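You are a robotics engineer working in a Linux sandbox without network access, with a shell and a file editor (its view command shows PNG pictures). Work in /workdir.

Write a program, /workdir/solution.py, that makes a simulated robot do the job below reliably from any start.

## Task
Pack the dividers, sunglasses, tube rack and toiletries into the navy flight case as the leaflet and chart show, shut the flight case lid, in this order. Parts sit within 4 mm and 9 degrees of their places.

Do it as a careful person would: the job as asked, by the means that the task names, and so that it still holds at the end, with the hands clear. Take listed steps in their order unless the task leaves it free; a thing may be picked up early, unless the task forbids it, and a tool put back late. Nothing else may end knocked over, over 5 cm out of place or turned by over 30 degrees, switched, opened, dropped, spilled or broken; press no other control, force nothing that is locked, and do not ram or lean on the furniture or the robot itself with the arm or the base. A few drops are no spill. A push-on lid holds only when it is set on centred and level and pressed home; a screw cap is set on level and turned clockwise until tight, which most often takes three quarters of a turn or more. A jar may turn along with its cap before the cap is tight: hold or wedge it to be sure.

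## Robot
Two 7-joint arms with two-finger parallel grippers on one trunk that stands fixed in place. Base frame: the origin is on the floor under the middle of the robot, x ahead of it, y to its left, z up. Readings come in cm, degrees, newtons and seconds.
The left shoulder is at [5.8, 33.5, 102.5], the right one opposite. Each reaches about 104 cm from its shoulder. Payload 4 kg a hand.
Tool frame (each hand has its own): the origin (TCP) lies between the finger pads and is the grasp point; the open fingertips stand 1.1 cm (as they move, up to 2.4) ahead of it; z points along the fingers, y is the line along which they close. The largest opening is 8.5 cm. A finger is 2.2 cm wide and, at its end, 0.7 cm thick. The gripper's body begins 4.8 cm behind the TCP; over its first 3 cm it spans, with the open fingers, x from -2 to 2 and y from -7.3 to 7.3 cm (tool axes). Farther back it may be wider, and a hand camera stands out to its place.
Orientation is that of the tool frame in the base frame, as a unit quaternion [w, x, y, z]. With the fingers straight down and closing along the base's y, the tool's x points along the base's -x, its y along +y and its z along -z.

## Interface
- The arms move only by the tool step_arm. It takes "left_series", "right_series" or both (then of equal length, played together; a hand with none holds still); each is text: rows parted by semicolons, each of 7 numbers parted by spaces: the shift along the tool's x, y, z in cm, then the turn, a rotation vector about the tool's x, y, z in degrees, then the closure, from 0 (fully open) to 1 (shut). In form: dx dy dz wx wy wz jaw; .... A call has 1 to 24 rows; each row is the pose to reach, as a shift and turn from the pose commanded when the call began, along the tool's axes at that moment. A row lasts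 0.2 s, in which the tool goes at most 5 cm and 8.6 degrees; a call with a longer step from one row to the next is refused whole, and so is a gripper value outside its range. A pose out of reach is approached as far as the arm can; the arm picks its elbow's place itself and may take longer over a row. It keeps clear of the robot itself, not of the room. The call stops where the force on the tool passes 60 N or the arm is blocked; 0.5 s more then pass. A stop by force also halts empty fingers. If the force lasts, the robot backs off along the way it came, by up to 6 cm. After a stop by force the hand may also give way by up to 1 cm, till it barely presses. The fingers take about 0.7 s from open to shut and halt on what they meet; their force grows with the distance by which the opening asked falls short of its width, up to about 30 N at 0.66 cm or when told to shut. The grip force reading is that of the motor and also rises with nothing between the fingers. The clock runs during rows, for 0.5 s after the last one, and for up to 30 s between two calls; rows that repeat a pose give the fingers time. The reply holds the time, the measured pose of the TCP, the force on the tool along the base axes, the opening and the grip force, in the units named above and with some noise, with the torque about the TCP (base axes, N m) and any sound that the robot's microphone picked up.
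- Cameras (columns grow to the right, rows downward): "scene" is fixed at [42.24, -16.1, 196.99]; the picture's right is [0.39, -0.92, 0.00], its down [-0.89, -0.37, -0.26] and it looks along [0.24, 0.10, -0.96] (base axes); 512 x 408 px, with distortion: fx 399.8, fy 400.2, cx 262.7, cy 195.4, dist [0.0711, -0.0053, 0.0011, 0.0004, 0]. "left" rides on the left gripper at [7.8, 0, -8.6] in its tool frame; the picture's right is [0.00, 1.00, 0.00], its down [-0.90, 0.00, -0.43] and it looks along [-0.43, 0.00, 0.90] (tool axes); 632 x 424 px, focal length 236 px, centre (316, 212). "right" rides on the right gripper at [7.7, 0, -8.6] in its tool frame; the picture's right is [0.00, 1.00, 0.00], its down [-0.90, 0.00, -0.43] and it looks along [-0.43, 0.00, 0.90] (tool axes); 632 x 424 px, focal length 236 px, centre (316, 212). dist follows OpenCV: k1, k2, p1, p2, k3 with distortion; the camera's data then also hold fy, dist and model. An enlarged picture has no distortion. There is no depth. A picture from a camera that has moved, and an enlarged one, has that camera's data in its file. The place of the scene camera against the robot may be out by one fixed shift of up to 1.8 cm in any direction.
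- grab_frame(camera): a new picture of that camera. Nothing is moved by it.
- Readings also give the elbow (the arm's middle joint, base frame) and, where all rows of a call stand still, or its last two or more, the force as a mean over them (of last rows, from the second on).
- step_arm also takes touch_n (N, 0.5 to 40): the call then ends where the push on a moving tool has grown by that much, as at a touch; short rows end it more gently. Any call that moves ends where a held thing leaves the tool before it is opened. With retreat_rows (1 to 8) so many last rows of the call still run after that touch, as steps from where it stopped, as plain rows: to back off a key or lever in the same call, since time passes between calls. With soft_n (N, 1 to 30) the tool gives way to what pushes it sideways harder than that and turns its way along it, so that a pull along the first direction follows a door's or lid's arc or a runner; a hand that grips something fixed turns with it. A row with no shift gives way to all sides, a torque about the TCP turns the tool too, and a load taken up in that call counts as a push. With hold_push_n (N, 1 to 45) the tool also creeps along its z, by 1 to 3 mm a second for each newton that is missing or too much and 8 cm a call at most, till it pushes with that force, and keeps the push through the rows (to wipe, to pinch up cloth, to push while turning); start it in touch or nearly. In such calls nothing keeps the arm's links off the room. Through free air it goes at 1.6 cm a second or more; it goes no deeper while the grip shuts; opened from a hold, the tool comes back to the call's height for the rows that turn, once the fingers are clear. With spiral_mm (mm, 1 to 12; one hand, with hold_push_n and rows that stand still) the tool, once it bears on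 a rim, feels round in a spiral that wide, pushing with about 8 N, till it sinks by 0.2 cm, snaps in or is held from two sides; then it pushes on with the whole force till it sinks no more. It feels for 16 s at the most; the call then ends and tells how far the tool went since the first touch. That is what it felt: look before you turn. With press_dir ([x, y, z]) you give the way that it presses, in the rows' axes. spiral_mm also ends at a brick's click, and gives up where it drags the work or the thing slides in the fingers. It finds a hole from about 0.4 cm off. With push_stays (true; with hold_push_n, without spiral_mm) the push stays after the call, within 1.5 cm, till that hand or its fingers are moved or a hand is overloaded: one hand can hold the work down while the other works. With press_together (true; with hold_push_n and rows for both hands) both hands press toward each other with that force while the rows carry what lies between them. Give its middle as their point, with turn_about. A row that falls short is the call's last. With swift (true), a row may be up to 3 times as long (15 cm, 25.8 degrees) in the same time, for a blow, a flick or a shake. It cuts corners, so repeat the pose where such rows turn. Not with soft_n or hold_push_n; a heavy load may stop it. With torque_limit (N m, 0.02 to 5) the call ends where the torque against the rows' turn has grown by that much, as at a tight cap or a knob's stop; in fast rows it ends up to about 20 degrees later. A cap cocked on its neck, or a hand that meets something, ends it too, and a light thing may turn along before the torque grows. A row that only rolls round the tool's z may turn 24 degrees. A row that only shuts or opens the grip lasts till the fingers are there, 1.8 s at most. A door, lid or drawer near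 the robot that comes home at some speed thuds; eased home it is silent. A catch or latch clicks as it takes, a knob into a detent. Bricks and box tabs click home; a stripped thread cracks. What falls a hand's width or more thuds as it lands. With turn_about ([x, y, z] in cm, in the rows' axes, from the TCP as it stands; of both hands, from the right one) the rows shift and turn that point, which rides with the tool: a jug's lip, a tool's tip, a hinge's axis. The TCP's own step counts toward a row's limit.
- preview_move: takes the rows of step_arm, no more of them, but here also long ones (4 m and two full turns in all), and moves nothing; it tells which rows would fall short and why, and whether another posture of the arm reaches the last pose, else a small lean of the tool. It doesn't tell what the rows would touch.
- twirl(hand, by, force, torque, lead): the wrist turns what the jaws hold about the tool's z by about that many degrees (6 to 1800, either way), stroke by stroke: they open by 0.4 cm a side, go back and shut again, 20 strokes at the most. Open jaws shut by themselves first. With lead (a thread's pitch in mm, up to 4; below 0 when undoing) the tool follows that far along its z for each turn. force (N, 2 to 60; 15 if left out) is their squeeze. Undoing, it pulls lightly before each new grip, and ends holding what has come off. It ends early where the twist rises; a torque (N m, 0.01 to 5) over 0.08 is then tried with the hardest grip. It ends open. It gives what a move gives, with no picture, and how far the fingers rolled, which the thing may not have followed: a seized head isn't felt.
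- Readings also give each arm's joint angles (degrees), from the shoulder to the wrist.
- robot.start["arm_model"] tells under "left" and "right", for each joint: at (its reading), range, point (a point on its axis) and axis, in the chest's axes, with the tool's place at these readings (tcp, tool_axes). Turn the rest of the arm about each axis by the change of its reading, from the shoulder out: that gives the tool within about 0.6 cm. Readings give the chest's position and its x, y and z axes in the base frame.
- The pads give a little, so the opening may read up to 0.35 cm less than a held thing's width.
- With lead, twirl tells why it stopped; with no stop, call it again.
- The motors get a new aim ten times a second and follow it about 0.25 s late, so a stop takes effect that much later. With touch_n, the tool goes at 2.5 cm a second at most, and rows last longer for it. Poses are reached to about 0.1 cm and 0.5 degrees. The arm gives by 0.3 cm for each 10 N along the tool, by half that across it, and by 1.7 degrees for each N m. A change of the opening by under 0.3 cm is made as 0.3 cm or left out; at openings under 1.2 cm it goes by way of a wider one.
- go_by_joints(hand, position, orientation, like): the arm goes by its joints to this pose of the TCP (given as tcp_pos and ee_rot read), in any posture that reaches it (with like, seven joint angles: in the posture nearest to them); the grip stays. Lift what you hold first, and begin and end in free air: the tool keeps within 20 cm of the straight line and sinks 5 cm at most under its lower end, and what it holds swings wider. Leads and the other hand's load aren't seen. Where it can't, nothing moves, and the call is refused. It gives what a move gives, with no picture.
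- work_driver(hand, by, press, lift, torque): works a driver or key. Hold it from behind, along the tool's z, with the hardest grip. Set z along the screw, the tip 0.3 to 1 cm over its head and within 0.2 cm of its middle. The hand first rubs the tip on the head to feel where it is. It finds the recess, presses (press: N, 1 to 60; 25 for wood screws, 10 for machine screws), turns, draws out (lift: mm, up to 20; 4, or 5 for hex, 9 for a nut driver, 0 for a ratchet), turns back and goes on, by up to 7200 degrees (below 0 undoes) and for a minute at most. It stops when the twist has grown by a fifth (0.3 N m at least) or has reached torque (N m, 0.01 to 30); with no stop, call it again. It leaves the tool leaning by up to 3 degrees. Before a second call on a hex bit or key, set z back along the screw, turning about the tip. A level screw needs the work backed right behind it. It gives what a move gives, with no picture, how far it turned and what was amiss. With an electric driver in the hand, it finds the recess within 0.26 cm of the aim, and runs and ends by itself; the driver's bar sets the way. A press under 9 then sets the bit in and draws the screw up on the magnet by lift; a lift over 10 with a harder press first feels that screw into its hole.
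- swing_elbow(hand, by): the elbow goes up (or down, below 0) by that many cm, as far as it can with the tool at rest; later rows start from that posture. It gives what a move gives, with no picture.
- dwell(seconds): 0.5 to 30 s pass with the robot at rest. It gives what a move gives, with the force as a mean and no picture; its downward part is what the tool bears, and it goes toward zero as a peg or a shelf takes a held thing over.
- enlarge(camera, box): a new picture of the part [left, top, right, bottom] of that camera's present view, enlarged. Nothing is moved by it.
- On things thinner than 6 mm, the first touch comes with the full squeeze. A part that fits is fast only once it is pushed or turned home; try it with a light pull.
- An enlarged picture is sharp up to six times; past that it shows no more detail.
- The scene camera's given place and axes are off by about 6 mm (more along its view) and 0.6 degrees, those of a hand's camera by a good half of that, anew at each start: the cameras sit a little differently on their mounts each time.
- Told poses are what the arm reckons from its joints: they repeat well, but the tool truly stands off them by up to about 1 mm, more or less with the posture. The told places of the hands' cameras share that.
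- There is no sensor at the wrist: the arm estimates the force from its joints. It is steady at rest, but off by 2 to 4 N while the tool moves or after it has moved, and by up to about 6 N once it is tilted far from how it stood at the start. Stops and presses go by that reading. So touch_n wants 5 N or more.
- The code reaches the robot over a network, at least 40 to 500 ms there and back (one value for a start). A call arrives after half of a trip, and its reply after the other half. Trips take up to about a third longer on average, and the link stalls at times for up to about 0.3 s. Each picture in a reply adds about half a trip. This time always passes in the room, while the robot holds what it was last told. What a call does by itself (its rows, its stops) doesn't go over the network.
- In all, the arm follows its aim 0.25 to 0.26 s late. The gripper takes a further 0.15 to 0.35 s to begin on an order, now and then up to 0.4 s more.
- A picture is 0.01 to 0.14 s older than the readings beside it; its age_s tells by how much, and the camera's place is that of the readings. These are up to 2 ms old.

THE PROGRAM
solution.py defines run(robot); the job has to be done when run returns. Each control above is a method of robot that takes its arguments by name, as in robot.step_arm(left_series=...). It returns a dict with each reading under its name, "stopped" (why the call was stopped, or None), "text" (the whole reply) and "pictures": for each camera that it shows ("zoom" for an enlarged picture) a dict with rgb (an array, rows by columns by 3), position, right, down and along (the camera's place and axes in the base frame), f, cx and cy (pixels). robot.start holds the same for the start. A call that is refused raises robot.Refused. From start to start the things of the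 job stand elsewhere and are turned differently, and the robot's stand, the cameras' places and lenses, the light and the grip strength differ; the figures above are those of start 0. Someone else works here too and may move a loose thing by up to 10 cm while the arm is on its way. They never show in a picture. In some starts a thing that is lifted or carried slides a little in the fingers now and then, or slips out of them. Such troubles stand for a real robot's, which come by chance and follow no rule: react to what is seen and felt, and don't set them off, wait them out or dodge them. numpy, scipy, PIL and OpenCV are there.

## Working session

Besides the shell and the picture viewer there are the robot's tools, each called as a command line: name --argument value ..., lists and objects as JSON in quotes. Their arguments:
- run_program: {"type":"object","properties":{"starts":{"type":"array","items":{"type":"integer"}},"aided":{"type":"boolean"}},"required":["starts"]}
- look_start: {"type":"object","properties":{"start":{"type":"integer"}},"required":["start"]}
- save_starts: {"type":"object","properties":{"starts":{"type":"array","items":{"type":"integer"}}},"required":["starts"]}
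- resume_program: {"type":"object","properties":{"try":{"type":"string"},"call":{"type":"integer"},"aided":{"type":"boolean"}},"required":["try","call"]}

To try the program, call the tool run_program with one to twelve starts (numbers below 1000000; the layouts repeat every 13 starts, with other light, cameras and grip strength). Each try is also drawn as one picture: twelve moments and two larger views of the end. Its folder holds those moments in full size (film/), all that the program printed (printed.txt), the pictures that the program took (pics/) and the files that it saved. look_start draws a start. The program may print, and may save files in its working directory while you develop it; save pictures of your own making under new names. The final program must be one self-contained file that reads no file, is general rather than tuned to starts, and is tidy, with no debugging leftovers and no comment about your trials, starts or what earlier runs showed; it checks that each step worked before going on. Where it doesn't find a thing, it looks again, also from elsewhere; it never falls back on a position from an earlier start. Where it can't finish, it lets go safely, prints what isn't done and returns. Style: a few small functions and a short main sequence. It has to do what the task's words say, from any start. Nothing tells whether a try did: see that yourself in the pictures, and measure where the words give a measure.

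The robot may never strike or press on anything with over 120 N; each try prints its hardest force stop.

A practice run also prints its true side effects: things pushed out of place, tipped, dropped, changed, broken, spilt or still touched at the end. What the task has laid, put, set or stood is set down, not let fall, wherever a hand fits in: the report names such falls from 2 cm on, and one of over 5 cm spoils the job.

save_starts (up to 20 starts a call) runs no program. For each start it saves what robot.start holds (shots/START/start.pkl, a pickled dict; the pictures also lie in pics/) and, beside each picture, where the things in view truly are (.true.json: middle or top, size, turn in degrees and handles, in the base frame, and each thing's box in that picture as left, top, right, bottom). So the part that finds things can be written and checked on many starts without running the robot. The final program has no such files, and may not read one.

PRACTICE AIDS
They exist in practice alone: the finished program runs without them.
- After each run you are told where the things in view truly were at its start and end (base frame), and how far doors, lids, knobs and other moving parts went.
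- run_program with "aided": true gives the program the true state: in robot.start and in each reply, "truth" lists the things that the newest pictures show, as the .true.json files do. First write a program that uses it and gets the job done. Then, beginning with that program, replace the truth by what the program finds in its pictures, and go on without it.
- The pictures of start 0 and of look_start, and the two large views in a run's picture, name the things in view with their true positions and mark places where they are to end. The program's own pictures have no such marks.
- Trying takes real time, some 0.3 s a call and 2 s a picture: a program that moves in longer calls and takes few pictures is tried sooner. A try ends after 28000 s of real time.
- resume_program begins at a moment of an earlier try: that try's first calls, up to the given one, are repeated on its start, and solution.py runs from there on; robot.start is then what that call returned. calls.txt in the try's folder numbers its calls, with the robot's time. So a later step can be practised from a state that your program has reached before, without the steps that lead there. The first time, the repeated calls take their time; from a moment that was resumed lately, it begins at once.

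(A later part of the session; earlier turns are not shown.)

```bash
cd /workdir; cat src/c_vision.py; cat dev/rt.py dev/drv_full.py
```

```text
from b_shapes import *
# ---------------------------------------------------------------- seeing

SHADE_LOW, SHADE_STEP, SHADE_BINS = np.float32([-1.6, -1.7, -2.6]), np.float32([0.03, 0.05, 0.14]), (100, 58, 26)


def shades(rgb):
    """Red over green, blue over green and brightness, as logarithms."""
    return np.log(rgb + np.float32(8)) @ np.float32([[1, 0, 1 / 3], [-1, -1, 1 / 3], [0, 1, 1 / 3]])


@lru_cache(None)
def colour_table():
    """For each bin of shades, how likely each colour is."""
    grid = SHADE_LOW + SHADE_STEP * (np.indices(SHADE_BINS).reshape(3, -1).T + 0.5)
    odds = np.zeros((len(COLOURS), len(grid)), np.float32)
    if colour_odds() is None: return odds+0.5,odds+0.5
    for name, share, mean, cov in colour_odds():
        off = grid - mean
        odds[COLOURS.index(name)] += share * (1 + (off @ np.linalg.inv(cov) * off).sum(1) / 8) ** -5.5 / np.sqrt(np.linalg.det(cov))
    return (odds / (odds.sum(0) + 0.05)).T.copy(), odds / (odds + 1.0 + np.where(np.arange(len(COLOURS))[:, None] > 1, odds[:2].sum(0), 0))


class Placed:
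    """Something whose pose is estimated, with its shape if it has one."""

    def __init__(self, where=None, shape=None):
        self.pose, self.shape = where, shape

    @property
    def body(self):
        return moved(self.pose, self.shape.body)


class View:
    """A picture, with the tool's pose (stand) and the camera's mount that it was taken from."""

    def __init__(self, picture, stand, mount, hands):
        self.stand, self.mount, self.hands = stand, mount, hands
        self.f, self.middle = picture["f"], np.array([picture["cx"], picture["cy"]])
        self.rgb, self.size = cv2.GaussianBlur(picture["rgb"], (0, 0), 0.8), np.array(picture["rgb"].shape[1::-1])

    @property
    def camera(self):
        return self.stand.pose @ self.mount.pose

    def project(self, points):
        local = apply(inv(self.camera), points)
        return local[..., :2] / np.maximum(local[..., 2:], 0.1) * self.f + self.middle, local[..., 2]

    def rays(self, pixels):
        return np.c_[(pixels - self.middle) / self.f, np.ones(len(pixels))] @ self.camera[:3, :3].T

    def holds(self, pixels, border=3):
        return ((pixels > border) & (pixels < self.size - border)).all(-1)

    def bins(self, rgb):
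        """The bins of these colours' shades, measured against the table top as this camera sees it."""
        cells = ((shades(rgb) - self.mount.wood - SHADE_LOW) / SHADE_STEP).astype(np.int32)
        return np.ravel_multi_index(np.moveaxis(cells, -1, 0), SHADE_BINS, mode="clip")

    def open_depths(self, others):
        """For every fourth pixel, how far the view is clear of the hands and the other blocks."""
        pixels = np.indices(self.size // 4 + 1).transpose(1, 2, 0) * 4.0 + 2
        eye, rays = self.camera[:3, 3], np.array_split(self.rays(pixels.reshape(-1, 2)), 16)
        depths = [np.minimum(first_hit(eye, some, self.hands, 0.3), first_hit(eye, some, others)) for some in rays]
        return np.concatenate(depths).reshape(pixels.shape[:2])


def wood_shade(views):
    """The shade of the table top, which fills most of these views."""
    values = np.vstack([shades(view.rgb[::6, ::6]).reshape(-1, 3) for view in views])
    return np.median(values[(abs(values - [0.26, -0.42, 4.9]) < [0.2, 0.2, 0.7]).all(1)], axis=0)


def facing(views, thing):
    """The views that have some of the thing in them."""
    def has(view):
        pixel, depth = view.project(apply(thing.pose, thing.shape.centre))
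        return depth > 0 and view.holds(pixel, -0.6 * thing.shape.radius * view.f / depth)
    return [view for view in views if has(view)]


def showing(thing, view, others):
    """The thing's edge samples that a view should show, and which of them are silhouettes."""
    eye = view.camera[:3, 3]
    i, rim = thing.shape.seen_from(apply(inv(thing.pose), eye))
    points = apply(thing.pose, thing.shape.points[i])
    pixels, depth = view.project(points)
    shows = view.holds(pixels) & (depth > 2)
    shows[shows] = ((first_hit(eye, points[shows] - eye, view.hands, 0.1) > 1 - 0.3 / depth[shows])
                    & (first_hit(eye, points[shows] - eye, others) > 1 - 0.15 / depth[shows]))
    return i[shows], rim[shows]


def match_edges(thing, view, i, rim, reach):
    """For each edge sample, the plane through the eye and the picture's edge nearby, and how sure that edge is."""
    shape, axes = thing.shape, thing.pose[:3, :3]
    points = apply(thing.pose, shape.points[i])
    pixels, depth = view.project(points)
    lengthwise = unit(view.project(points + 0.02 * shape.ways[i] @ axes.T)[0] - pixels)
    across = lengthwise[:, ::-1] * [-1, 1]
    outward = view.project(points + 0.02 * (shape.n1[i] + shape.n2[i]) @ axes.T)[0] - pixels
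    across *= np.where((across * outward).sum(1) < 0, -1, 1)[:, None]
    spread = np.maximum(reach * view.f / depth, 1.2)[:, None]
    stride = np.maximum(spread / 6, 1)
    steps = np.arange(-14.0, 15.0) * stride
    line = pixels[:, None] + steps[..., None] * across[:, None]
    rgb = sum(cv2.remap(view.rgb, (line + k * lengthwise[:, None] - 0.5).astype(np.float32), None, cv2.INTER_LINEAR,
                        borderMode=cv2.BORDER_REPLICATE) / np.float32(3) for k in (-2, 0, 2))
    profile = np.log(rgb + 25)
    slope = np.linalg.norm(profile[:, 2:] - profile[:, :-2], axis=2)
    own = colour_table()[1][shape.colour[i, None], view.bins(rgb)]
    inside, outside = own[:, :-4], own[:, 4:]
    likeness = np.where(rim[:, None], inside * (1 - 0.6 * outside), np.maximum(inside, outside))
    peak = (slope[:, 1:-1] >= np.maximum(slope[:, 2:], slope[:, :-2])) & (abs(steps[:, 2:-2]) < 2 * spread)
    clear = np.clip(slope[:, 1:-1] / 0.2 - 0.15, 0, 1.5)
    score = peak * np.sqrt(clear) * (0.2 + likeness) * np.exp(-0.5 * (steps[:, 2:-2] / spread) ** 2)
    row, best = np.arange(len(i)), score.argmax(1)
    a, b, c = (slope[row, best + k] for k in range(3))
    shift = steps[row, best + 2] + stride[:, 0] * np.clip(0.5 * (a - c) / (a - 2 * b + c - 1e-9), -1, 1)
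    found = pixels + shift[:, None] * across
    normals = unit(cross(view.rays(found), view.rays(found + 10 * lengthwise)))
    sure = (score[row, best] > 0) * np.minimum(clear[row, best], 1) * (0.2 + 0.8 * likeness[row, best])
    return points, normals, sure, depth / view.f


def springs(placed, leeway, frame=None):
    """What holds a pose near its estimate, given its leeway along and about the axes of a frame (its own, or another)."""
    frame = placed.pose if frame is None else frame
    lever = np.eye(6)
    lever[:3, 3:] = np.radians(cross(np.eye(3), frame[:3, 3] - placed.pose[:3, 3])).T
    scaled = np.kron(np.eye(2), frame[:3, :3].T) @ lever / np.array(leeway, float)[:, None]
    return {placed: scaled.T @ scaled}


def fit(things, views, free, reaches, others):
    """Moves the poses in free (each with its springs) till the things' edges lie on the pictures'.

    Gives for each thing how well its edges are met, from 0 to 1, and how much edge was to be seen.
    """
    slots = {placed: np.arange(6 * k, 6 * k + 6) for k, placed in enumerate(free)}
    before = {placed: placed.pose for placed in free}
    stiffness = block_diag(*free.values())
    for round_, reach in enumerate(reaches):
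        if round_ % 3 == 0:
            blocks = {thing: np.concatenate([others] + [t.body for t in things if t is not thing]) for thing in things}
            sights = [(thing, view, *showing(thing, view, blocks[thing])) for thing in things for view in facing(views, thing)]
        met, terms = {thing: np.zeros(2) for thing in things}, []
        for thing, view, i, rim in (sight for sight in sights if len(sight[2]) > 3):
            points, normals, sure, pixel = match_edges(thing, view, i, rim, reach)
            miss = (normals * (points - view.camera[:3, 3])).sum(1)
            length, noise = thing.shape.length[i], np.hypot(0.03, 0.7 * pixel)
            met[thing] += length @ (sure * np.exp(-0.5 * (miss / (1.5 * noise)) ** 2)), length.sum()
            columns, slopes = [np.zeros(0, int)], [np.zeros((len(i), 0))]
            for placed, sign, frame in ((thing, 1, np.eye(4)), (view.stand, -1, np.eye(4)), (view.mount, -1, view.stand.pose)):
                if placed in slots:
                    n, arm = normals @ frame[:3, :3], apply(inv(frame), points) - placed.pose[:3, 3]
                    columns.append(slots[placed])
                    slopes.append(sign * np.c_[n, np.radians(cross(arm, n))])
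            terms.append((np.concatenate(columns), np.hstack(slopes), miss, sure * length / noise ** 2, noise))
        home, step = np.concatenate([offset(placed.pose, before[placed]) for placed in free]), np.zeros(len(stiffness))
        for width in (0.8, 0.5, 0.4, 0.3):
            hessian, pull = stiffness.copy(), stiffness @ home
            for columns, slopes, miss, weight, noise in terms:
                weighted = slopes.T * (weight / (1 + ((miss + slopes @ step[columns]) / np.maximum(width * reach, 0.6 * noise)) ** 2))
                hessian[np.ix_(columns, columns)] += weighted @ slopes
                pull[columns] -= weighted @ miss
            step = np.linalg.solve(hessian, pull)
        for placed, slot in slots.items():
            placed.pose = nudged(placed.pose, step[slot])
    return {thing: (good / (total + 3), total) for thing, (good, total) in met.items()}


class Votes:
    """For each cell of a box of space, how much of each colour the views show in line with it."""

    def __init__(self, views, low, high, step, others):
        self.low, self.step = np.array(low, float), step
        self.size = np.ceil((high - self.low) / step).astype(int)
        layer = self.low + step * np.indices((*self.size[:2], 1)).reshape(3, -1).T
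        depths, table = [view.open_depths(others) for view in views], colour_table()[0]
        self.shares = np.zeros((len(COLOURS), self.size[2], len(layer)), np.uint8)
        for z in range(self.size[2]):
            sums, count = np.zeros((len(layer), len(COLOURS)), np.float32), np.full((len(layer), 1), 0.7)
            for view, clear in zip(views, depths):
                pixels, depth = view.project(layer + z * step * UP)
                i = np.flatnonzero(view.holds(pixels) & (depth > 2))
                i = i[depth[i] < clear[tuple(pixels[i].astype(int).T // 4)] + step]
                sums[i] += table[view.bins(view.rgb[tuple(pixels[i].astype(int).T[::-1])])]
                count[i] += 1
            self.shares[:, z] = (100 * sums / count).T

    def floor(self, *colours):
        """Which cells of the lowest layer mostly show these colours."""
        return np.uint8(self.shares[[COLOURS.index(colour) for colour in colours], 0].sum(0).reshape(self.size[:2]) > 45)

    def places(self, cells):
        return self.low[:2] + self.step * np.reshape(cells, (-1, 2))

    def matches(self, shape, stances):
        """Each stance (a pose at x = y = 0) moved to the cells where it fits best, as (score, pose), best first."""
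        inside, around = shape.probes
        area, pad = self.size[0] * self.size[1], int(2 * shape.radius / self.step + 4) * self.size[1]
        shares = {colour: np.pad(self.shares[colour], ((0, 0), (pad, pad))).astype(np.int16) for colour in inside}
        anything = sum(shares.values()) ** 2 // 100
        shares = {colour: share ** 2 // 100 + anything for colour, share in shares.items()}

        def mean(volume, points):
            x, y, z = np.rint((points - self.low * UP) / self.step).astype(int).T
            keep = (z >= 0) & (z < self.size[2])
            total = np.zeros(area, np.int16)
            for start, level in zip(pad + x[keep] * self.size[1] + y[keep], z[keep]):
                total += volume[level, start:start + area]
            return total.astype(np.float32) / max(keep.sum(), 1)

        found = []
        for stance in stances:
            means = [mean(shares[colour], apply(stance, points)) for colour, points in inside.items()]
            score = (np.sqrt(means[0] * means[-1]) / 2 - mean(anything, apply(stance, around))).reshape(self.size[:2]) / 100
            for _ in range(4):
                x, y = np.unravel_index(score.argmax(), score.shape)
                found.append((score[x, y], shifted(stance, [*(self.low[:2] + self.step * np.array([x, y])), 0])))
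                near = int(2.5 / self.step)
                score[max(x - near, 0):x + near + 1, max(y - near, 0):y + near + 1] = -1
        return sorted(found, key=lambda match: -match[0])


def find_boards(votes):
    """The leaflet and the chart, as blocks that lean back from the long white edges at their feet."""
    white, pale = votes.floor("white"), cv2.dilate(votes.floor("white", "grey", "lining"), np.ones((4, 1)), anchor=(0, 0))
    edge = cv2.dilate(white & ~np.roll(white, 1, 0) & np.roll(votes.floor("wood", "shade"), 3, 0), np.ones((2, 1)), anchor=(0, 0))
    boards = [NOTHING]
    for _ in range(2):
        lines = cv2.HoughLinesP(edge, 1.5, np.radians(0.5), 40, minLineLength=22 / votes.step, maxLineGap=16 / votes.step)
        if lines is None:
            break
        ends = max(lines.reshape(-1, 2, 2).tolist(), key=lambda ends: np.sum(cv2.line(0 * edge, *ends, 1, 2) & edge))
        columns, rows = np.transpose(ends)
        line = np.polyfit(columns, rows, 1)
        across = np.arange(edge.shape[1])
        breaks = across[pale[np.clip(np.polyval(line, across), 0, len(edge) - 1).astype(int), across] == 0]
        columns = [breaks[breaks < min(columns)].max(initial=0), breaks[breaks > max(columns)].min(initial=across[-1])]
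        cells = np.c_[np.polyval(line, columns), columns]
        cv2.line(edge, *cells[:, ::-1].astype(int).tolist(), 0, 25)
        right, left = votes.places(cells)
        half = np.linalg.norm(left - right) / 2 + 1
        foot = pose([*(right + left) / 2, votes.low[2]], turn("z", -np.degrees(np.arctan(line[0]))) @ turn("y", 25))
        boards.append(moved(foot, block(0, 25, -half, half, 0, 35)))
    return np.concatenate(boards)


def find_tray(votes):
    """The low brown tray, as a block."""
    brown = cv2.morphologyEx(votes.floor("tray"), cv2.MORPH_OPEN, np.ones((7, 7)))
    patches = cv2.findContours(cv2.morphologyEx(brown, cv2.MORPH_CLOSE, np.ones((35, 35))), cv2.RETR_EXTERNAL, cv2.CHAIN_APPROX_NONE)[0]
    if not patches:
        return NOTHING
    (x, y), sides, yaw = cv2.minAreaRect(np.float32(votes.places(max(patches, key=cv2.contourArea)[..., ::-1])))
    a, b = np.array(sides) / 2 + 0.3
    return moved(pose((x, y, votes.low[2]), turn("z", yaw)), block(-a, a, -b, b, -1, 0.45))
"""run-time helpers for development"""
import os,sys,pickle,time,traceback
os.environ['OMP_NUM_THREADS']=os.environ['OPENBLAS_NUM_THREADS']='1'
sys.path.insert(0,'/workdir/src')
import h_work
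from h_work import *
cv2.setNumThreads(1)
np.set_printoptions(precision=2,suppress=True,linewidth=200)
def pack_views(views):
    return [dict(jpg=cv2.imencode('.jpg',v.rgb[...,::-1],[cv2.IMWRITE_JPEG_QUALITY,97,cv2.IMWRITE_JPEG_SAMPLING_FACTOR,cv2.IMWRITE_JPEG_SAMPLING_FACTOR_444])[1],f=v.f,middle=v.middle,stand=v.stand.pose,sid=id(v.stand),mount=v.mount.pose,side=v.mount.side,wood=v.mount.wood,hands=v.hands) for v in views]
N=[0]; B=[]
def state(b): return dict(case=b.case.pose,lid=b.lid_angle,poses=[p.pose for p in b.parts],packed=[b.parts.index(p) for p in b.packed],tours=b.tours,walls=b.walls,level=b.level,boards=b.boards,bare=b.bare.astype(np.float32),
    arms={s:dict(mount=a.mount.pose,wood=getattr(a.mount,'wood',None),opening=a.opening,load=a.load and b.parts.index(a.load),hold=a.hold) for s,a in b.arms.items()},readings={k:v for k,v in b.arms['left'].readings.items() if k not in('pictures','arm_model')})
def restore(b,S,readings=False):
    b.case.pose,b.lid_angle,b.tours,b.walls,b.level,b.boards,b.bare=[S[k] for k in 'case lid tours walls level boards bare'.split()]
    for p,T in zip(b.parts,S['poses']): p.pose=T
    b.packed=[b.parts[i] for i in S['packed']]
    for s,a in b.arms.items():
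        d=S['arms'][s]; a.mount.pose,a.mount.wood,a.opening,a.hold=d['mount'],d['wood'],d['opening'],d['hold']; a.load=None if d['load'] is None else b.parts[d['load']]
        if readings: a.readings.update(S['readings']); a.aim=a.tool
    if b.case.pose is not None: b.lid.pose=lid_pose(b.case.pose,b.lid_angle)
def debug(tag,things,views,others):
    N[0]+=1
    pickle.dump(dict(tag=tag,things=[(getattr(t,'name','lid' if tag=='lid' else 'case'),t.pose) for t in things],views=pack_views(views),others=others,state=state(B[-1])),open('d%03d.pkl'%N[0],'wb')); return '#%d@%d'%(N[0],B[-1].arms['left'].readings['time'])
init=Bench.__init__
def bench_init(b,robot):
    init(b,robot); B.append(b)
    for s,a in b.arms.items(): a.mount.side=s
Bench.__init__=bench_init
def number(): return int(os.getcwd().split('start')[-1].split('_')[0])
def preload(b,k):
    b.case.pose,ms,st,P,b.boards,b.walls,b.bare=pickle.load(open('/workdir/dev/cache/all%d.pkl'%k,'rb')); b.level=b.case.pose[2,3]; b.tours=1; b.settle()
    b.walls[0]=block(40,150,-99,99,0,b.level)[0]
    for p,T in zip(b.parts,P): p.pose=T
    for s,(m,w) in pickle.load(open('/workdir/dev/cache/mounts%d.pkl'%k,'rb')).items(): b.arms[s].mount.wood=w; b.arms[s].mount.pose=m
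def logged(f,robot):
    """runs f with the log in a file; prints the gist"""
    HOOK['debug']=debug; t0=time.time()
    with open('log.txt','w') as o:
        old=sys.stdout; sys.stdout=o
        try: f(robot)
        except Exception: print('CRASH'); traceback.print_exc(file=o)
        sys.stdout=old
    L=open('log.txt').read().split('\n'); print(*[l for l in L if l.startswith(('Looking','Not done','All is','CRASH'))],'caught',sum('CAUGHT' in l for l in L),'real %d cpu %d'%(time.time()-t0,time.process_time()))
import sys; sys.path.insert(0,'/workdir/dev')
import rt
def run(robot): rt.logged(rt.h_work.run,robot)
```

```bash
cd /workdir; sed -n 1,309p runs/018_start26/log.txt | cut -c1-170 | awk 'NR>=1' | grep -v "^   route" | sed -n 1,310p | tail -n 230
```

```text
  confirm 0.54 [0.31 1.83] #41@627
  is off by [0.29 3.24]
tube rack right at [ 77.58 -18.77  75.8 ] grip [-0.22  0.    4.53] 0.72 0 t8 h-5 r-4 cost 0.19 4.2
  confirm 0.86 [0.09 0.16] #42@658
  gripped 0.81 of 0.72 26.2 [-1.4 -3.1  5.8]
  measure [0.89] hold [-0.11 -0.02  0.06  0.23 -0.44  0.12] #43@668
  put t8 h-2 r0 ease -0.0 gap 2.02
  measure [0.8  0.71] hold [-0.    0.01 -0.   -0.07  0.   -0.04] holder [-0.06 -0.03 -0.02  0.16] #44@679
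  measure [0.81 0.73] hold [ 0.   -0.01 -0.02 -0.11 -0.01  0.01] holder [-0.02  0.01  0.01  0.01] #45@682
  down [-0.02 -0.05  0.02] [-0.8 -1.5  4.3]
  measure [0.88 0.72] hold [-0.01  0.03  0.03 -0.27  0.05 -0.03] holder [ 0.   -0.06  0.04 -0.11] #46@690
  confirm 0.84 [0.11 0.05] #47@696
  is off by [0.1  0.13]
sun cream right at [ 53.91 -35.27  78.17] grip [-0.65  0.    8.5 ] 1.2 0 t24 h3 r3 cost 0.25 4.7
  confirm 0.55 [0.15 0.31] #48@704
  gripped 1.4 of 1.2 25.8 [-0.1 -2.1  2.3]
  measure [0.54] hold [-0.08 -0.08 -0.13  1.94  0.1  -0.66] #49@714
  put t24 h84 r88 ease 0.0 gap 1.97
  measure [0.52 0.84] hold [-0.   -0.01  0.06  0.71  0.61 -2.63] holder [-0.02  0.09 -0.05  0.04] #50@727
  measure [0.51 0.85] hold [ 0.01  0.   -0.   -0.04  0.14  0.15] holder [-0.04 -0.   -0.03 -0.05] #51@729
  down [ 0.02 -0.01 -0.01] [-1.8 -0.7  5.3]
  confirm 0.41 [0.3  1.76] #52@739
  is off by [0.29 1.69]
night cream left at [ 56.55 -19.82  77.75] grip [0.89 0.   7.77] 1.2 0 t35 h-64 r115 cost 0.51 4.7
  confirm 0.61 [0.15 1.86] #53@769
  gripped 1.48 of 1.2 25.4 [ 1.4 -2.  -0.6]
  measure [0.57] hold [-0.03  0.06 -0.11 -1.86  0.72 -1.42] #54@779
  put t35 h-3 r178 stage [63.45 49.27 81.41] gap 2.3
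  measure [0.67] hold [-0.09  0.02  0.16  0.45 -0.68  2.88] #55@800
  measure [0.66] hold [ 0.01  0.   -0.01 -0.1   0.08  0.04] #56@803
  down [0.03 0.02 0.12] [ 0.5 -2.1  6.9]
  confirm 0.67 [0.1  0.47] #57@813
night cream left at [64.36 49.19 77.86] grip [0.89 0.   7.77] 1.2 0 t35 h0 r-179 cost 0.5 4.7
  confirm 0.71 [0.05 1.88] #58@817
  gripped 1.56 of 1.2 25.9 [-0.5 -1.8  1.5]
  measure [0.65] hold [-0.07  0.03 -0.04  0.59 -0.69  3.1 ] #59@827
  put t34 h-89 r92 ease 0.0 gap 0.54
  measure [0.53 0.8 ] hold [-0.01 -0.05  0.06 -2.81 -0.21 -6.16] holder [-0.03 -0.02 -0.12 -0.14] #60@850
  measure [0.36 0.74] hold [ 0.13  0.12  0.03 -0.25  0.37  0.21] holder [ 0.05 -0.04  0.11  0.01] #61@853
  down [-0.04 -0.06 -0.19] [ 1.9 -1.9 -0.2]
  confirm 0.46 [0.32 5.4 ] #62@864
  is off by [0.41 5.52]
night cream right at [74.53 -5.95 78.17] grip [-1.27  0.    7.39] 1.2 0 t54 h83 r83 cost 2.76 2.2
  confirm 0.41 [0.12 3.51] #63@893
  gripped 1.68 of 1.2 25.8 [-4.   0.6  3.3]
  measure [0.53] hold [ 0.29 -0.25  0.02  1.18  2.17  3.34] #64@904
  put t52 h87 r94 ease -0.0 gap 0.2
  measure [0.55 0.75] hold [-0.16  0.02  0.14 -0.1  -0.03 -0.43] holder [-0.1   0.14 -0.07 -0.08] #65@906
  measure [0.42 0.77] hold [-0.03  0.    0.01 -0.    0.03  0.14] holder [ 0.03  0.04  0.04 -0.07] #66@909
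  down [-0.    0.02 -0.17] [-1.4 -1.2  2.4]
  confirm 0.42 [0.18 0.61] #67@919
  is off by [0.1  0.49]
foot cream right at [ 93.02 -36.09  78.05] grip [-0.65  0.    8.5 ] 1.2 0 t26 h2 r4 cost 1.13 4.7
  confirm 0.49 [0.1  6.03] #68@930
foot cream right at [ 93.12 -36.08  78.05] grip [-0.89  0.    8.37] 1.2 0 t34 h0 r-2 cost 0.78 3.5
  confirm 0.49 [0.07 1.85] #69@935
  gripped 1.48 of 1.2 25.9 [-0.9 -3.6  0.6]
  measure [0.38] hold [ 0.3   0.13 -0.   -8.83  3.85  7.87] #70@945
  put t31 h105 r98 ease 0.0 gap 0.09
  measure [0.42 0.84] hold [-0.47  0.26 -0.05  1.06 -3.93 -3.86] holder [-0.04  0.11 -0.09 -0.28] #71@957
  measure [0.43 0.82] hold [ 0.02  0.01  0.01 -0.19 -0.12 -0.47] holder [-0.04 -0.04  0.05 -0.07] #72@959
   stop stopped in row 9 (right hand): the force on the tool changed by as much as was asked; the commanded pose now l
   stop stopped in row 8 (right hand): the force on the tool changed by as much as was asked; the commanded pose now l
  down [ 0.02 -0.04  1.18] [-2.  -0.7  3. ]
  spiral [0.06 0.12 1.22]
  CAUGHT [ 0.06  0.12  1.22 -0.29 -0.15  2.08]
  measure [0.43] hold [ 0.98 -0.42  0.37 11.78  7.11 -8.24] #73@987
  put t27 h81 r83 ease -0.0 gap 1.03
  measure [0.57 0.81] hold [-0.01  0.07 -0.04 -8.5  -0.14  9.8 ] holder [0.08 0.01 0.04 0.18] #74@990
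  put t27 h99 r94 ease 0.0 gap 0.44
  measure [0.41 0.87] hold [-0.49  0.11  0.09  8.05 -1.98 -9.3 ] holder [-0.06  0.03 -0.05  0.08] #75@993
  put t29 h82 r84 ease 0.0 gap 1.1
  measure [0.46 0.8 ] hold [ 0.39 -0.02 -0.08 -9.32  1.75  9.84] holder [-0.01 -0.06  0.06 -0.11] #76@995
  put t28 h102 r95 ease -0.0 gap 0.4
  measure [0.43 0.86] hold [-0.38  0.02  0.05  7.02 -1.73 -6.85] holder [-0.    0.05 -0.07 -0.01] #77@998
  put t29 h87 r87 ease 0.0 gap 0.9
  measure [0.47 0.82] hold [ 0.36 -0.04 -0.04 -6.55  1.61  6.33] holder [ 0.03 -0.04  0.06 -0.03] #78@1001
Looking again: the foot cream cannot be set down in its place.
   stop stopped in row 16 (right hand): the force on the tool changed by as much as was asked; the commanded pose now 
   stop stopped in row 6 (right hand): the force on the tool changed by as much as was asked; the commanded pose now l
refine 0.6 [68.34  4.98 73.77]
lid 0.48 99.75 #80@1145
  review divider 0.6 238.1 [0.09 0.92]
  review divider 0.61 255.25 [0.07 0.94]
  review divider 0.74 372.34 [0.07 0.79]
  review white sunglasses 0.56 1062.61 [0.26 0.82]
  review green sunglasses 0.6 1162.41 [0.12 1.12]
  review yellow sunglasses 0.59 1111.64 [0.15 2.12]
  review tube rack 0.79 984.01 [0.09 0.44]
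  review sun cream 0.37 304.21 [0.06 2.73]
  review night cream 0.47 285.89 [0.13 2.52]
missing []
foot cream right at [ 71.21 -39.28  78.1 ] grip [0.22 0.   8.63] 1.2 0 t7 h89 r-88 cost 0.02 4.7
  confirm 0.55 [0.08 1.23] #81@1166
  gripped 1.33 of 1.2 25.5 [-1.  -2.7  1.1]
  measure [0.55] hold [-0.18  0.1   0.07 -0.95 -1.55  2.64] #82@1176
  put t6 h80 r-88 ease -0.0 gap 1.21
  measure [0.43 0.77] hold [ 0.02 -0.03 -0.02  1.59  0.42  3.39] holder [-0.01  0.1   0.05 -0.17] #83@1183
  measure [0.38 0.8 ] hold [ 0.02 -0.   -0.04  0.07  0.07 -0.36] holder [-0.1  -0.05 -0.03 -0.08] #84@1186
  down [ 0.02 -0.01 -0.1 ] [-1.8 -3.   2.8]
  confirm 0.4 [0.09 5.35] #85@1197
  is off by [0.16 5.15]
face wash right at [ 89.04 -31.13  77.86] grip [-1.06  0.28  7.6 ] 1.2 1.07 t44 h54 r54 cost 1.16 4.7
  confirm 0.51 [0.13 2.32] #86@1213
  gripped 1.6 of 1.2 25.6 [-1.9 -0.6  1.6]
  measure [0.46] hold [-0.02 -0.1   0.1   1.17  0.3   1.15] #87@1223
  put t44 h72 r75 ease -0.0 gap 1.21
  measure [0.47 0.79] hold [-0.04  0.02  0.01  0.74  0.7   0.09] holder [-0.17  0.06 -0.   -0.13] #88@1229
  measure [0.4  0.78] hold [-0.   -0.05  0.04  0.05  0.41  0.44] holder [ 0.01 -0.03 -0.03 -0.03] #89@1232
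  down [ 0.01 -0.03 -0.15] [-2.2 -0.8  1.1]
  confirm 0.3 [0.16 1.38] #90@1242
  is off by [0.09 1.42]
hand gel right at [ 61.51 -36.47  77.58] grip [0.   0.   6.01] 2.4 0 t0 h29 r46 cost 0.0 4.7
  confirm 0.66 [0.03 0.62] #91@1248
  gripped 2.37 of 2.4 25.9 [-2.3 -1.5  1. ]
   search 0.45 [ -0.01  -0.    -0.24   0.32  -2.33 -10.05]
  measure [0.53] hold [ -0.07  -0.    -0.12   0.1   -1.69 -10.03] #92@1259
  put t1 h-32 r-34 ease 0.0 gap 0.47
  measure [0.5  0.85] hold [-0.02 -0.01  0.16  0.47  1.51 -0.1 ] holder [-0.12 -0.03  0.02 -0.24] #93@1270
  measure [0.44 0.8 ] hold [ 0.01 -0.02 -0.01  0.04  0.    0.03] holder [-0.02  0.06  0.   -0.01] #94@1272
  down [ 0.02  0.   -0.  ] [-2.3 -1.6  4.5]
  confirm 0.54 [0.08 0.79] #95@1283
  is off by [0.09 0.78]
perfume right at [ 60.83 -30.38  77.47] grip [0.   0.   7.51] 2.4 0 t0 h-101 r-22 cost 0.0 4.7
  confirm 0.61 [0.07 0.66] #96@1288
  gripped 2.41 of 2.4 25.7 [-1.  -1.3  0.8]
  measure [0.58] hold [ 0.   -0.06 -0.09  0.6  -0.16 -0.31] #97@1298
  put t0 h-123 r-49 ease 0.0 gap 0.86
   search 0.48 [ 0.01 -0.02 -0.   -0.6  -0.17 14.77]
  measure [0.51 0.82] hold [-0.03  0.02  0.06 -0.56 -0.12 14.78] holder [-0.16  0.07  0.03 -0.1 ] #98@1304
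  put t0 h-130 r-106 ease -0.0 gap 0.74
   search 0.46 [-0.01  0.02 -0.01 -0.33 -0.17 10.21]
  measure [0.44 0.78] hold [-0.02  0.02  0.03 -0.12 -0.1  10.24] holder [ 0.1  -0.05 -0.04 -0.13] #99@1309
  put t0 h-122 r-120 ease 0.0 gap 0.73
   search 0.48 [ 0.01 -0.02 -0.03  0.   -0.04  9.41]
  measure [0.43 0.77] hold [ 0.    0.01  0.   -0.02  0.03  9.41] holder [-0.02  0.02  0.    0.08] #100@1312
  put t0 h-130 r-122 ease 0.0 gap 0.77
   search 0.45 [-0.02 -0.03 -0.05  0.01 -0.39 -9.33]
  measure [0.44 0.76] hold [ 0.    0.01 -0.01 -0.1  -0.04 -9.27] holder [-0.03 -0.07 -0.06 -0.01] #101@1315
  put t0 h-147 r-168 ease 0.0 gap 1.11
   search 0.5 [-0.06 -0.09 -0.    1.26 -0.44 -3.09]
  measure [0.52 0.8 ] hold [-0.01 -0.02  0.01  0.51 -0.05 -3.06] holder [0.01 0.04 0.03 0.05] #102@1337
  measure [0.47 0.81] hold [ 0.08  0.06 -0.01 -0.63  0.86 -0.03] holder [ 0.02 -0.   -0.03 -0.  ] #103@1340
  down [ 0.07 -0.04  0.15] [-1.9 -3.2  5.5]
  confirm 0.49 [0.07 0.96] #104@1355
  is off by [0.19 0.57]
lip balm right at [ 65.24 -17.69  77.  ] grip [0.   0.   6.71] 2.4 0 t0 h-2 r33 cost 0.0 4.7
  confirm 0.66 [0.09 0.75] #105@1368
  gripped 2.41 of 2.4 26.1 [-0.8 -0.7 -0.4]
  measure [0.56] hold [ -0.1   -0.02  -0.05   0.03  -1.   -10.52] #106@1378
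  put t0 h-152 r-155 ease 0.0 gap 0.92
   search 0.38 [-0.01 -0.    0.05  0.54  1.13  0.99]
  measure [0.38 0.77] hold [-0.01 -0.    0.05  0.63  1.03  1.01] holder [-0.01 -0.02  0.02 -0.05] #107@1391
  measure [0.23 0.79] hold [-0.02  0.    0.05  0.02 -0.33 -0.03] holder [-0.05  0.   -0.05  0.06] #108@1394
  down [0.01 0.01 0.03] [-0.6 -1.2  4.9]
  confirm 0.49 [0.08 0.71] #109@1404
  is off by [0.11 0.75]
eye drops right at [ 70.36 -29.29  76.88] grip [0.   0.   6.95] 1.56 0.5 t0 h-161 r4 cost 0.0 5.1
  confirm 0.64 [0.1  0.18] #110@1418
  gripped 1.56 of 1.56 26.0 [-0.4  0.2  1.1]
   search 0.46 [ 0.13  0.    0.06 -0.68  1.06  1.8 ]
  measure [0.52] hold [ 0.02  0.02  0.06 -0.74  0.46  1.88] #111@1428
  put t0 h-129 r109 ease 0.0 gap 0.62
  measure [0.62 0.73] hold [ 0.04 -0.01 -0.02  0.89  0.64 -3.63] holder [-0.05 -0.11  0.02 -0.02] #112@1436
  measure [0.51 0.57] hold [-0.04 -0.    0.06 -0.22 -0.04 -0.02] holder [-0.05  0.   -0.02  0.  ] #113@1438
  down [-0.01  0.03  0.04] [-1.8 -1.6  3.7]
  confirm 0.62 [0.06 0.4 ] #114@1448
  is off by [0.1  0.16]
plug right at [ 80.84 -35.33  75.62] grip [-0.   -0.19  5.15] 4.0 0.9 t9 h-21 r-21 cost 0.03 6.3
  confirm 0.68 [0.09 1.25] #115@1458
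  gripped 4.0 of 4.0 25.3 [-1.  -2.4  2.4]
  measure [0.72] hold [-0.16 -0.02  0.01  0.44 -1.88  0.32] #116@1468
  put t9 h86 r89 ease 0.0 gap 0.05
  measure [0.62 0.64] hold [ 0.04  0.03 -0.05 -0.55  0.23 -0.97] holder [-0.04 -0.01 -0.01  0.08] #117@1478
  measure [0.6  0.59] hold [-0.   -0.01  0.01  0.03  0.1   0.21] holder [ 0.    0.02 -0.01  0.08] #118@1481
   stop stopped in row 9 (right hand): the force on the tool changed by as much as was asked; the commanded pose now l
  down [ 0.02 -0.06  0.2 ] [-1.3 -1.6  1.7]
  confirm 0.53 [0.21 0.85] #119@1491
  is off by [0.04 0.88]
earplug pot left at [ 56.06 -13.25  75.38] grip [0.   0.   3.75] 3.2 0 t0 h-40 r0 cost 0.0 5.5
  confirm 0.71 [0.06 0.33] #120@1513
  gripped 3.2 of 3.2 25.7 [-0.6 -0.3  1.5]
  measure [0.5] hold [-0.05  0.02  0.07  2.   -4.68  0.88] #121@1524
  put t5 h-59 r-35 ease 0.0 gap 0.44
  measure [0.52 0.65] hold [ 0.04 -0.04 -0.01  2.05  2.11  9.98] holder [-0.06 -0.    0.05 -0.13] #122@1531
  put t5 h-105 r-37 ease -0.0 gap 0.36
  measure [0.55 0.64] hold [ 0.01  0.02  0.   -1.12  0.89 -6.19] holder [-0.01  0.03 -0.03 -0.  ] #123@1534
  measure [0.34 0.58] hold [0.   0.01 0.03 0.14 0.23 0.03] holder [-0.01 -0.03  0.02 -0.04] #124@1536
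  down [ 0.01 -0.03  0.05] [-0.4  0.4  5.2]
  confirm 0.55 [0.1  0.25] #125@1546
  is off by [0.06 0.23]
mint tin right at [ 62.63 -45.95  75.15] grip [-0.19  0.    3.25] 4.0 0 t6 h101 r101 cost 0.17 6.3
  confirm 0.53 [0.04 0.91] #126@1568
  gripped 4.0 of 4.0 25.8 [-2.3 -2.2  1.2]
   search 0.28 [ 0.11 -0.01 -0.02  0.31  0.32 -0.38]
  measure [0.3] hold [ 0.09 -0.02  0.    0.45  0.18 -0.39] #127@1578
  put t7 h43 r46 ease 0.0 gap -0.27
   search 0.27 [ 0.08  0.01 -0.07 -0.1   0.9  -1.61]
  measure [0.28 0.5 ] hold [ 0.05  0.01 -0.03  0.07  0.88 -1.47] holder [ 0.08 -0.02 -0.01  0.02] #128@1588
  measure [0.28 0.4 ] hold [-0.01 -0.01  0.05  0.15  0.13  0.05] holder [-0.01  0.03  0.07  0.06] #129@1591
  down [ 0.02 -0.01  0.16] [-2.7 -2.1  4.8]
  confirm 0.39 [0.16 0.37] #130@1601
  is off by [0.04 0.65]
refine 0.54 [68.32  4.99 73.78]
lid 0.45 99.73 #132@1726
  review divider 0.66 192.96 [0.09 0.69]
  review divider 0.66 231.78 [0.08 1.49]
  review divider 0.74 388.11 [0.07 0.34]
  review white sunglasses 0.55 897.61 [0.26 0.18]
  review green sunglasses 0.62 948.68 [0.14 1.3 ]
  review yellow sunglasses 0.59 973.16 [0.17 1.73]
  review tube rack 0.69 258.53 [0.1  0.26]
  review sun cream 0.41 232.87 [0.11 2.77]
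  review night cream 0.48 212.85 [0.14 2.65]
  review foot cream 0.5 240.57 [0.11 3.09]
  review face wash 0.36 234.06 [0.09 2.6 ]
  review hand gel 0.59 203.35 [0.13 1.07]
  review perfume 0.5 257.82 [0.1  0.41]
  review lip balm 0.54 149.72 [0.15 2.31]
  review eye drops 0.53 169.6 [0.11 0.21]
  review plug 0.62 204.5 [0.12 0.82]
  review earplug pot 0.57 109.77 [0.12 0.91]
  review mint tin 0.49 210.58 [0.1  1.78]
missing []
lid to 0 left 38 1.12
  gripped 4.39 of 4.3 26.0 [-0.9  1.   1.4]
   stop stopped in row 9 (left hand): the force on the tool changed by as much as was asked; the commanded pose now li
  lid end [ 0.17  0.04  0.53 -0.24 -0.56 -0.14] [2.2 1.3 1.2]
lid 0.38 0.01 #133@1784
All is packed and the lid is shut.
```

```bash
cd /workdir; cat dev/show.py; cd dev; export OMP_NUM_THREADS=1 OPENBLAS_NUM_THREADS=1; python show.py 018_26 70 71 72 73 74 75
```

```text
"""show.py RUN n n n ... : overlays of debug dumps"""
from off import *
import glob
PL={p.name:p.shape for p in packing_list()}; PL['case']=SH['case']; PL['lid']=SH['lid']
def unpack(L):
    V=[]; st={}; mo={}
    for d in L:
        m=mo.setdefault(d['side'],Placed(d['mount'])); m.wood=d['wood']; m.side=d['side']
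        rgb=cv2.imdecode(d['jpg'],1)[...,::-1].copy()
        v=View(dict(rgb=rgb,f=d['f'],cx=d['middle'][0],cy=d['middle'][1]),st.setdefault(d['sid'],Placed(d['stand'])),m,d['hands']); v.rgb=v.raw=rgb; v.side=d['side']; V.append(v)
    return V
def folder(r): return glob.glob('/workdir/runs/'+r.replace('_','_start') )[0]
def dump(run,n):
    d=pickle.load(open(folder(run)+'/d%03d.pkl'%n,'rb')); T=[]
    for name,p in d['things']: t=Placed(p,PL[name]); t.name=name; T.append(t)
    return T,unpack(d['views']),d['others']
if __name__=='__main__':
    ims=[]
    for a in sys.argv[1:]:
        if '_' in a: run=a; continue
        raw=a.endswith('r'); T,V,O=dump(run,int(a.rstrip('r')))
        for v in V:
            im=draw([] if raw else T,v,O); cv2.putText(im,'%s #%s'%(run,a),(4,16),0,.55,(255,255,255),2); ims.append(im)
    tile(ims,2 if len(ims)<5 else 3 if len(ims)%3==0 else 4,'/workdir/v/a.png',1 if len(ims)<5 or len(ims)%3==0 else .75)
```

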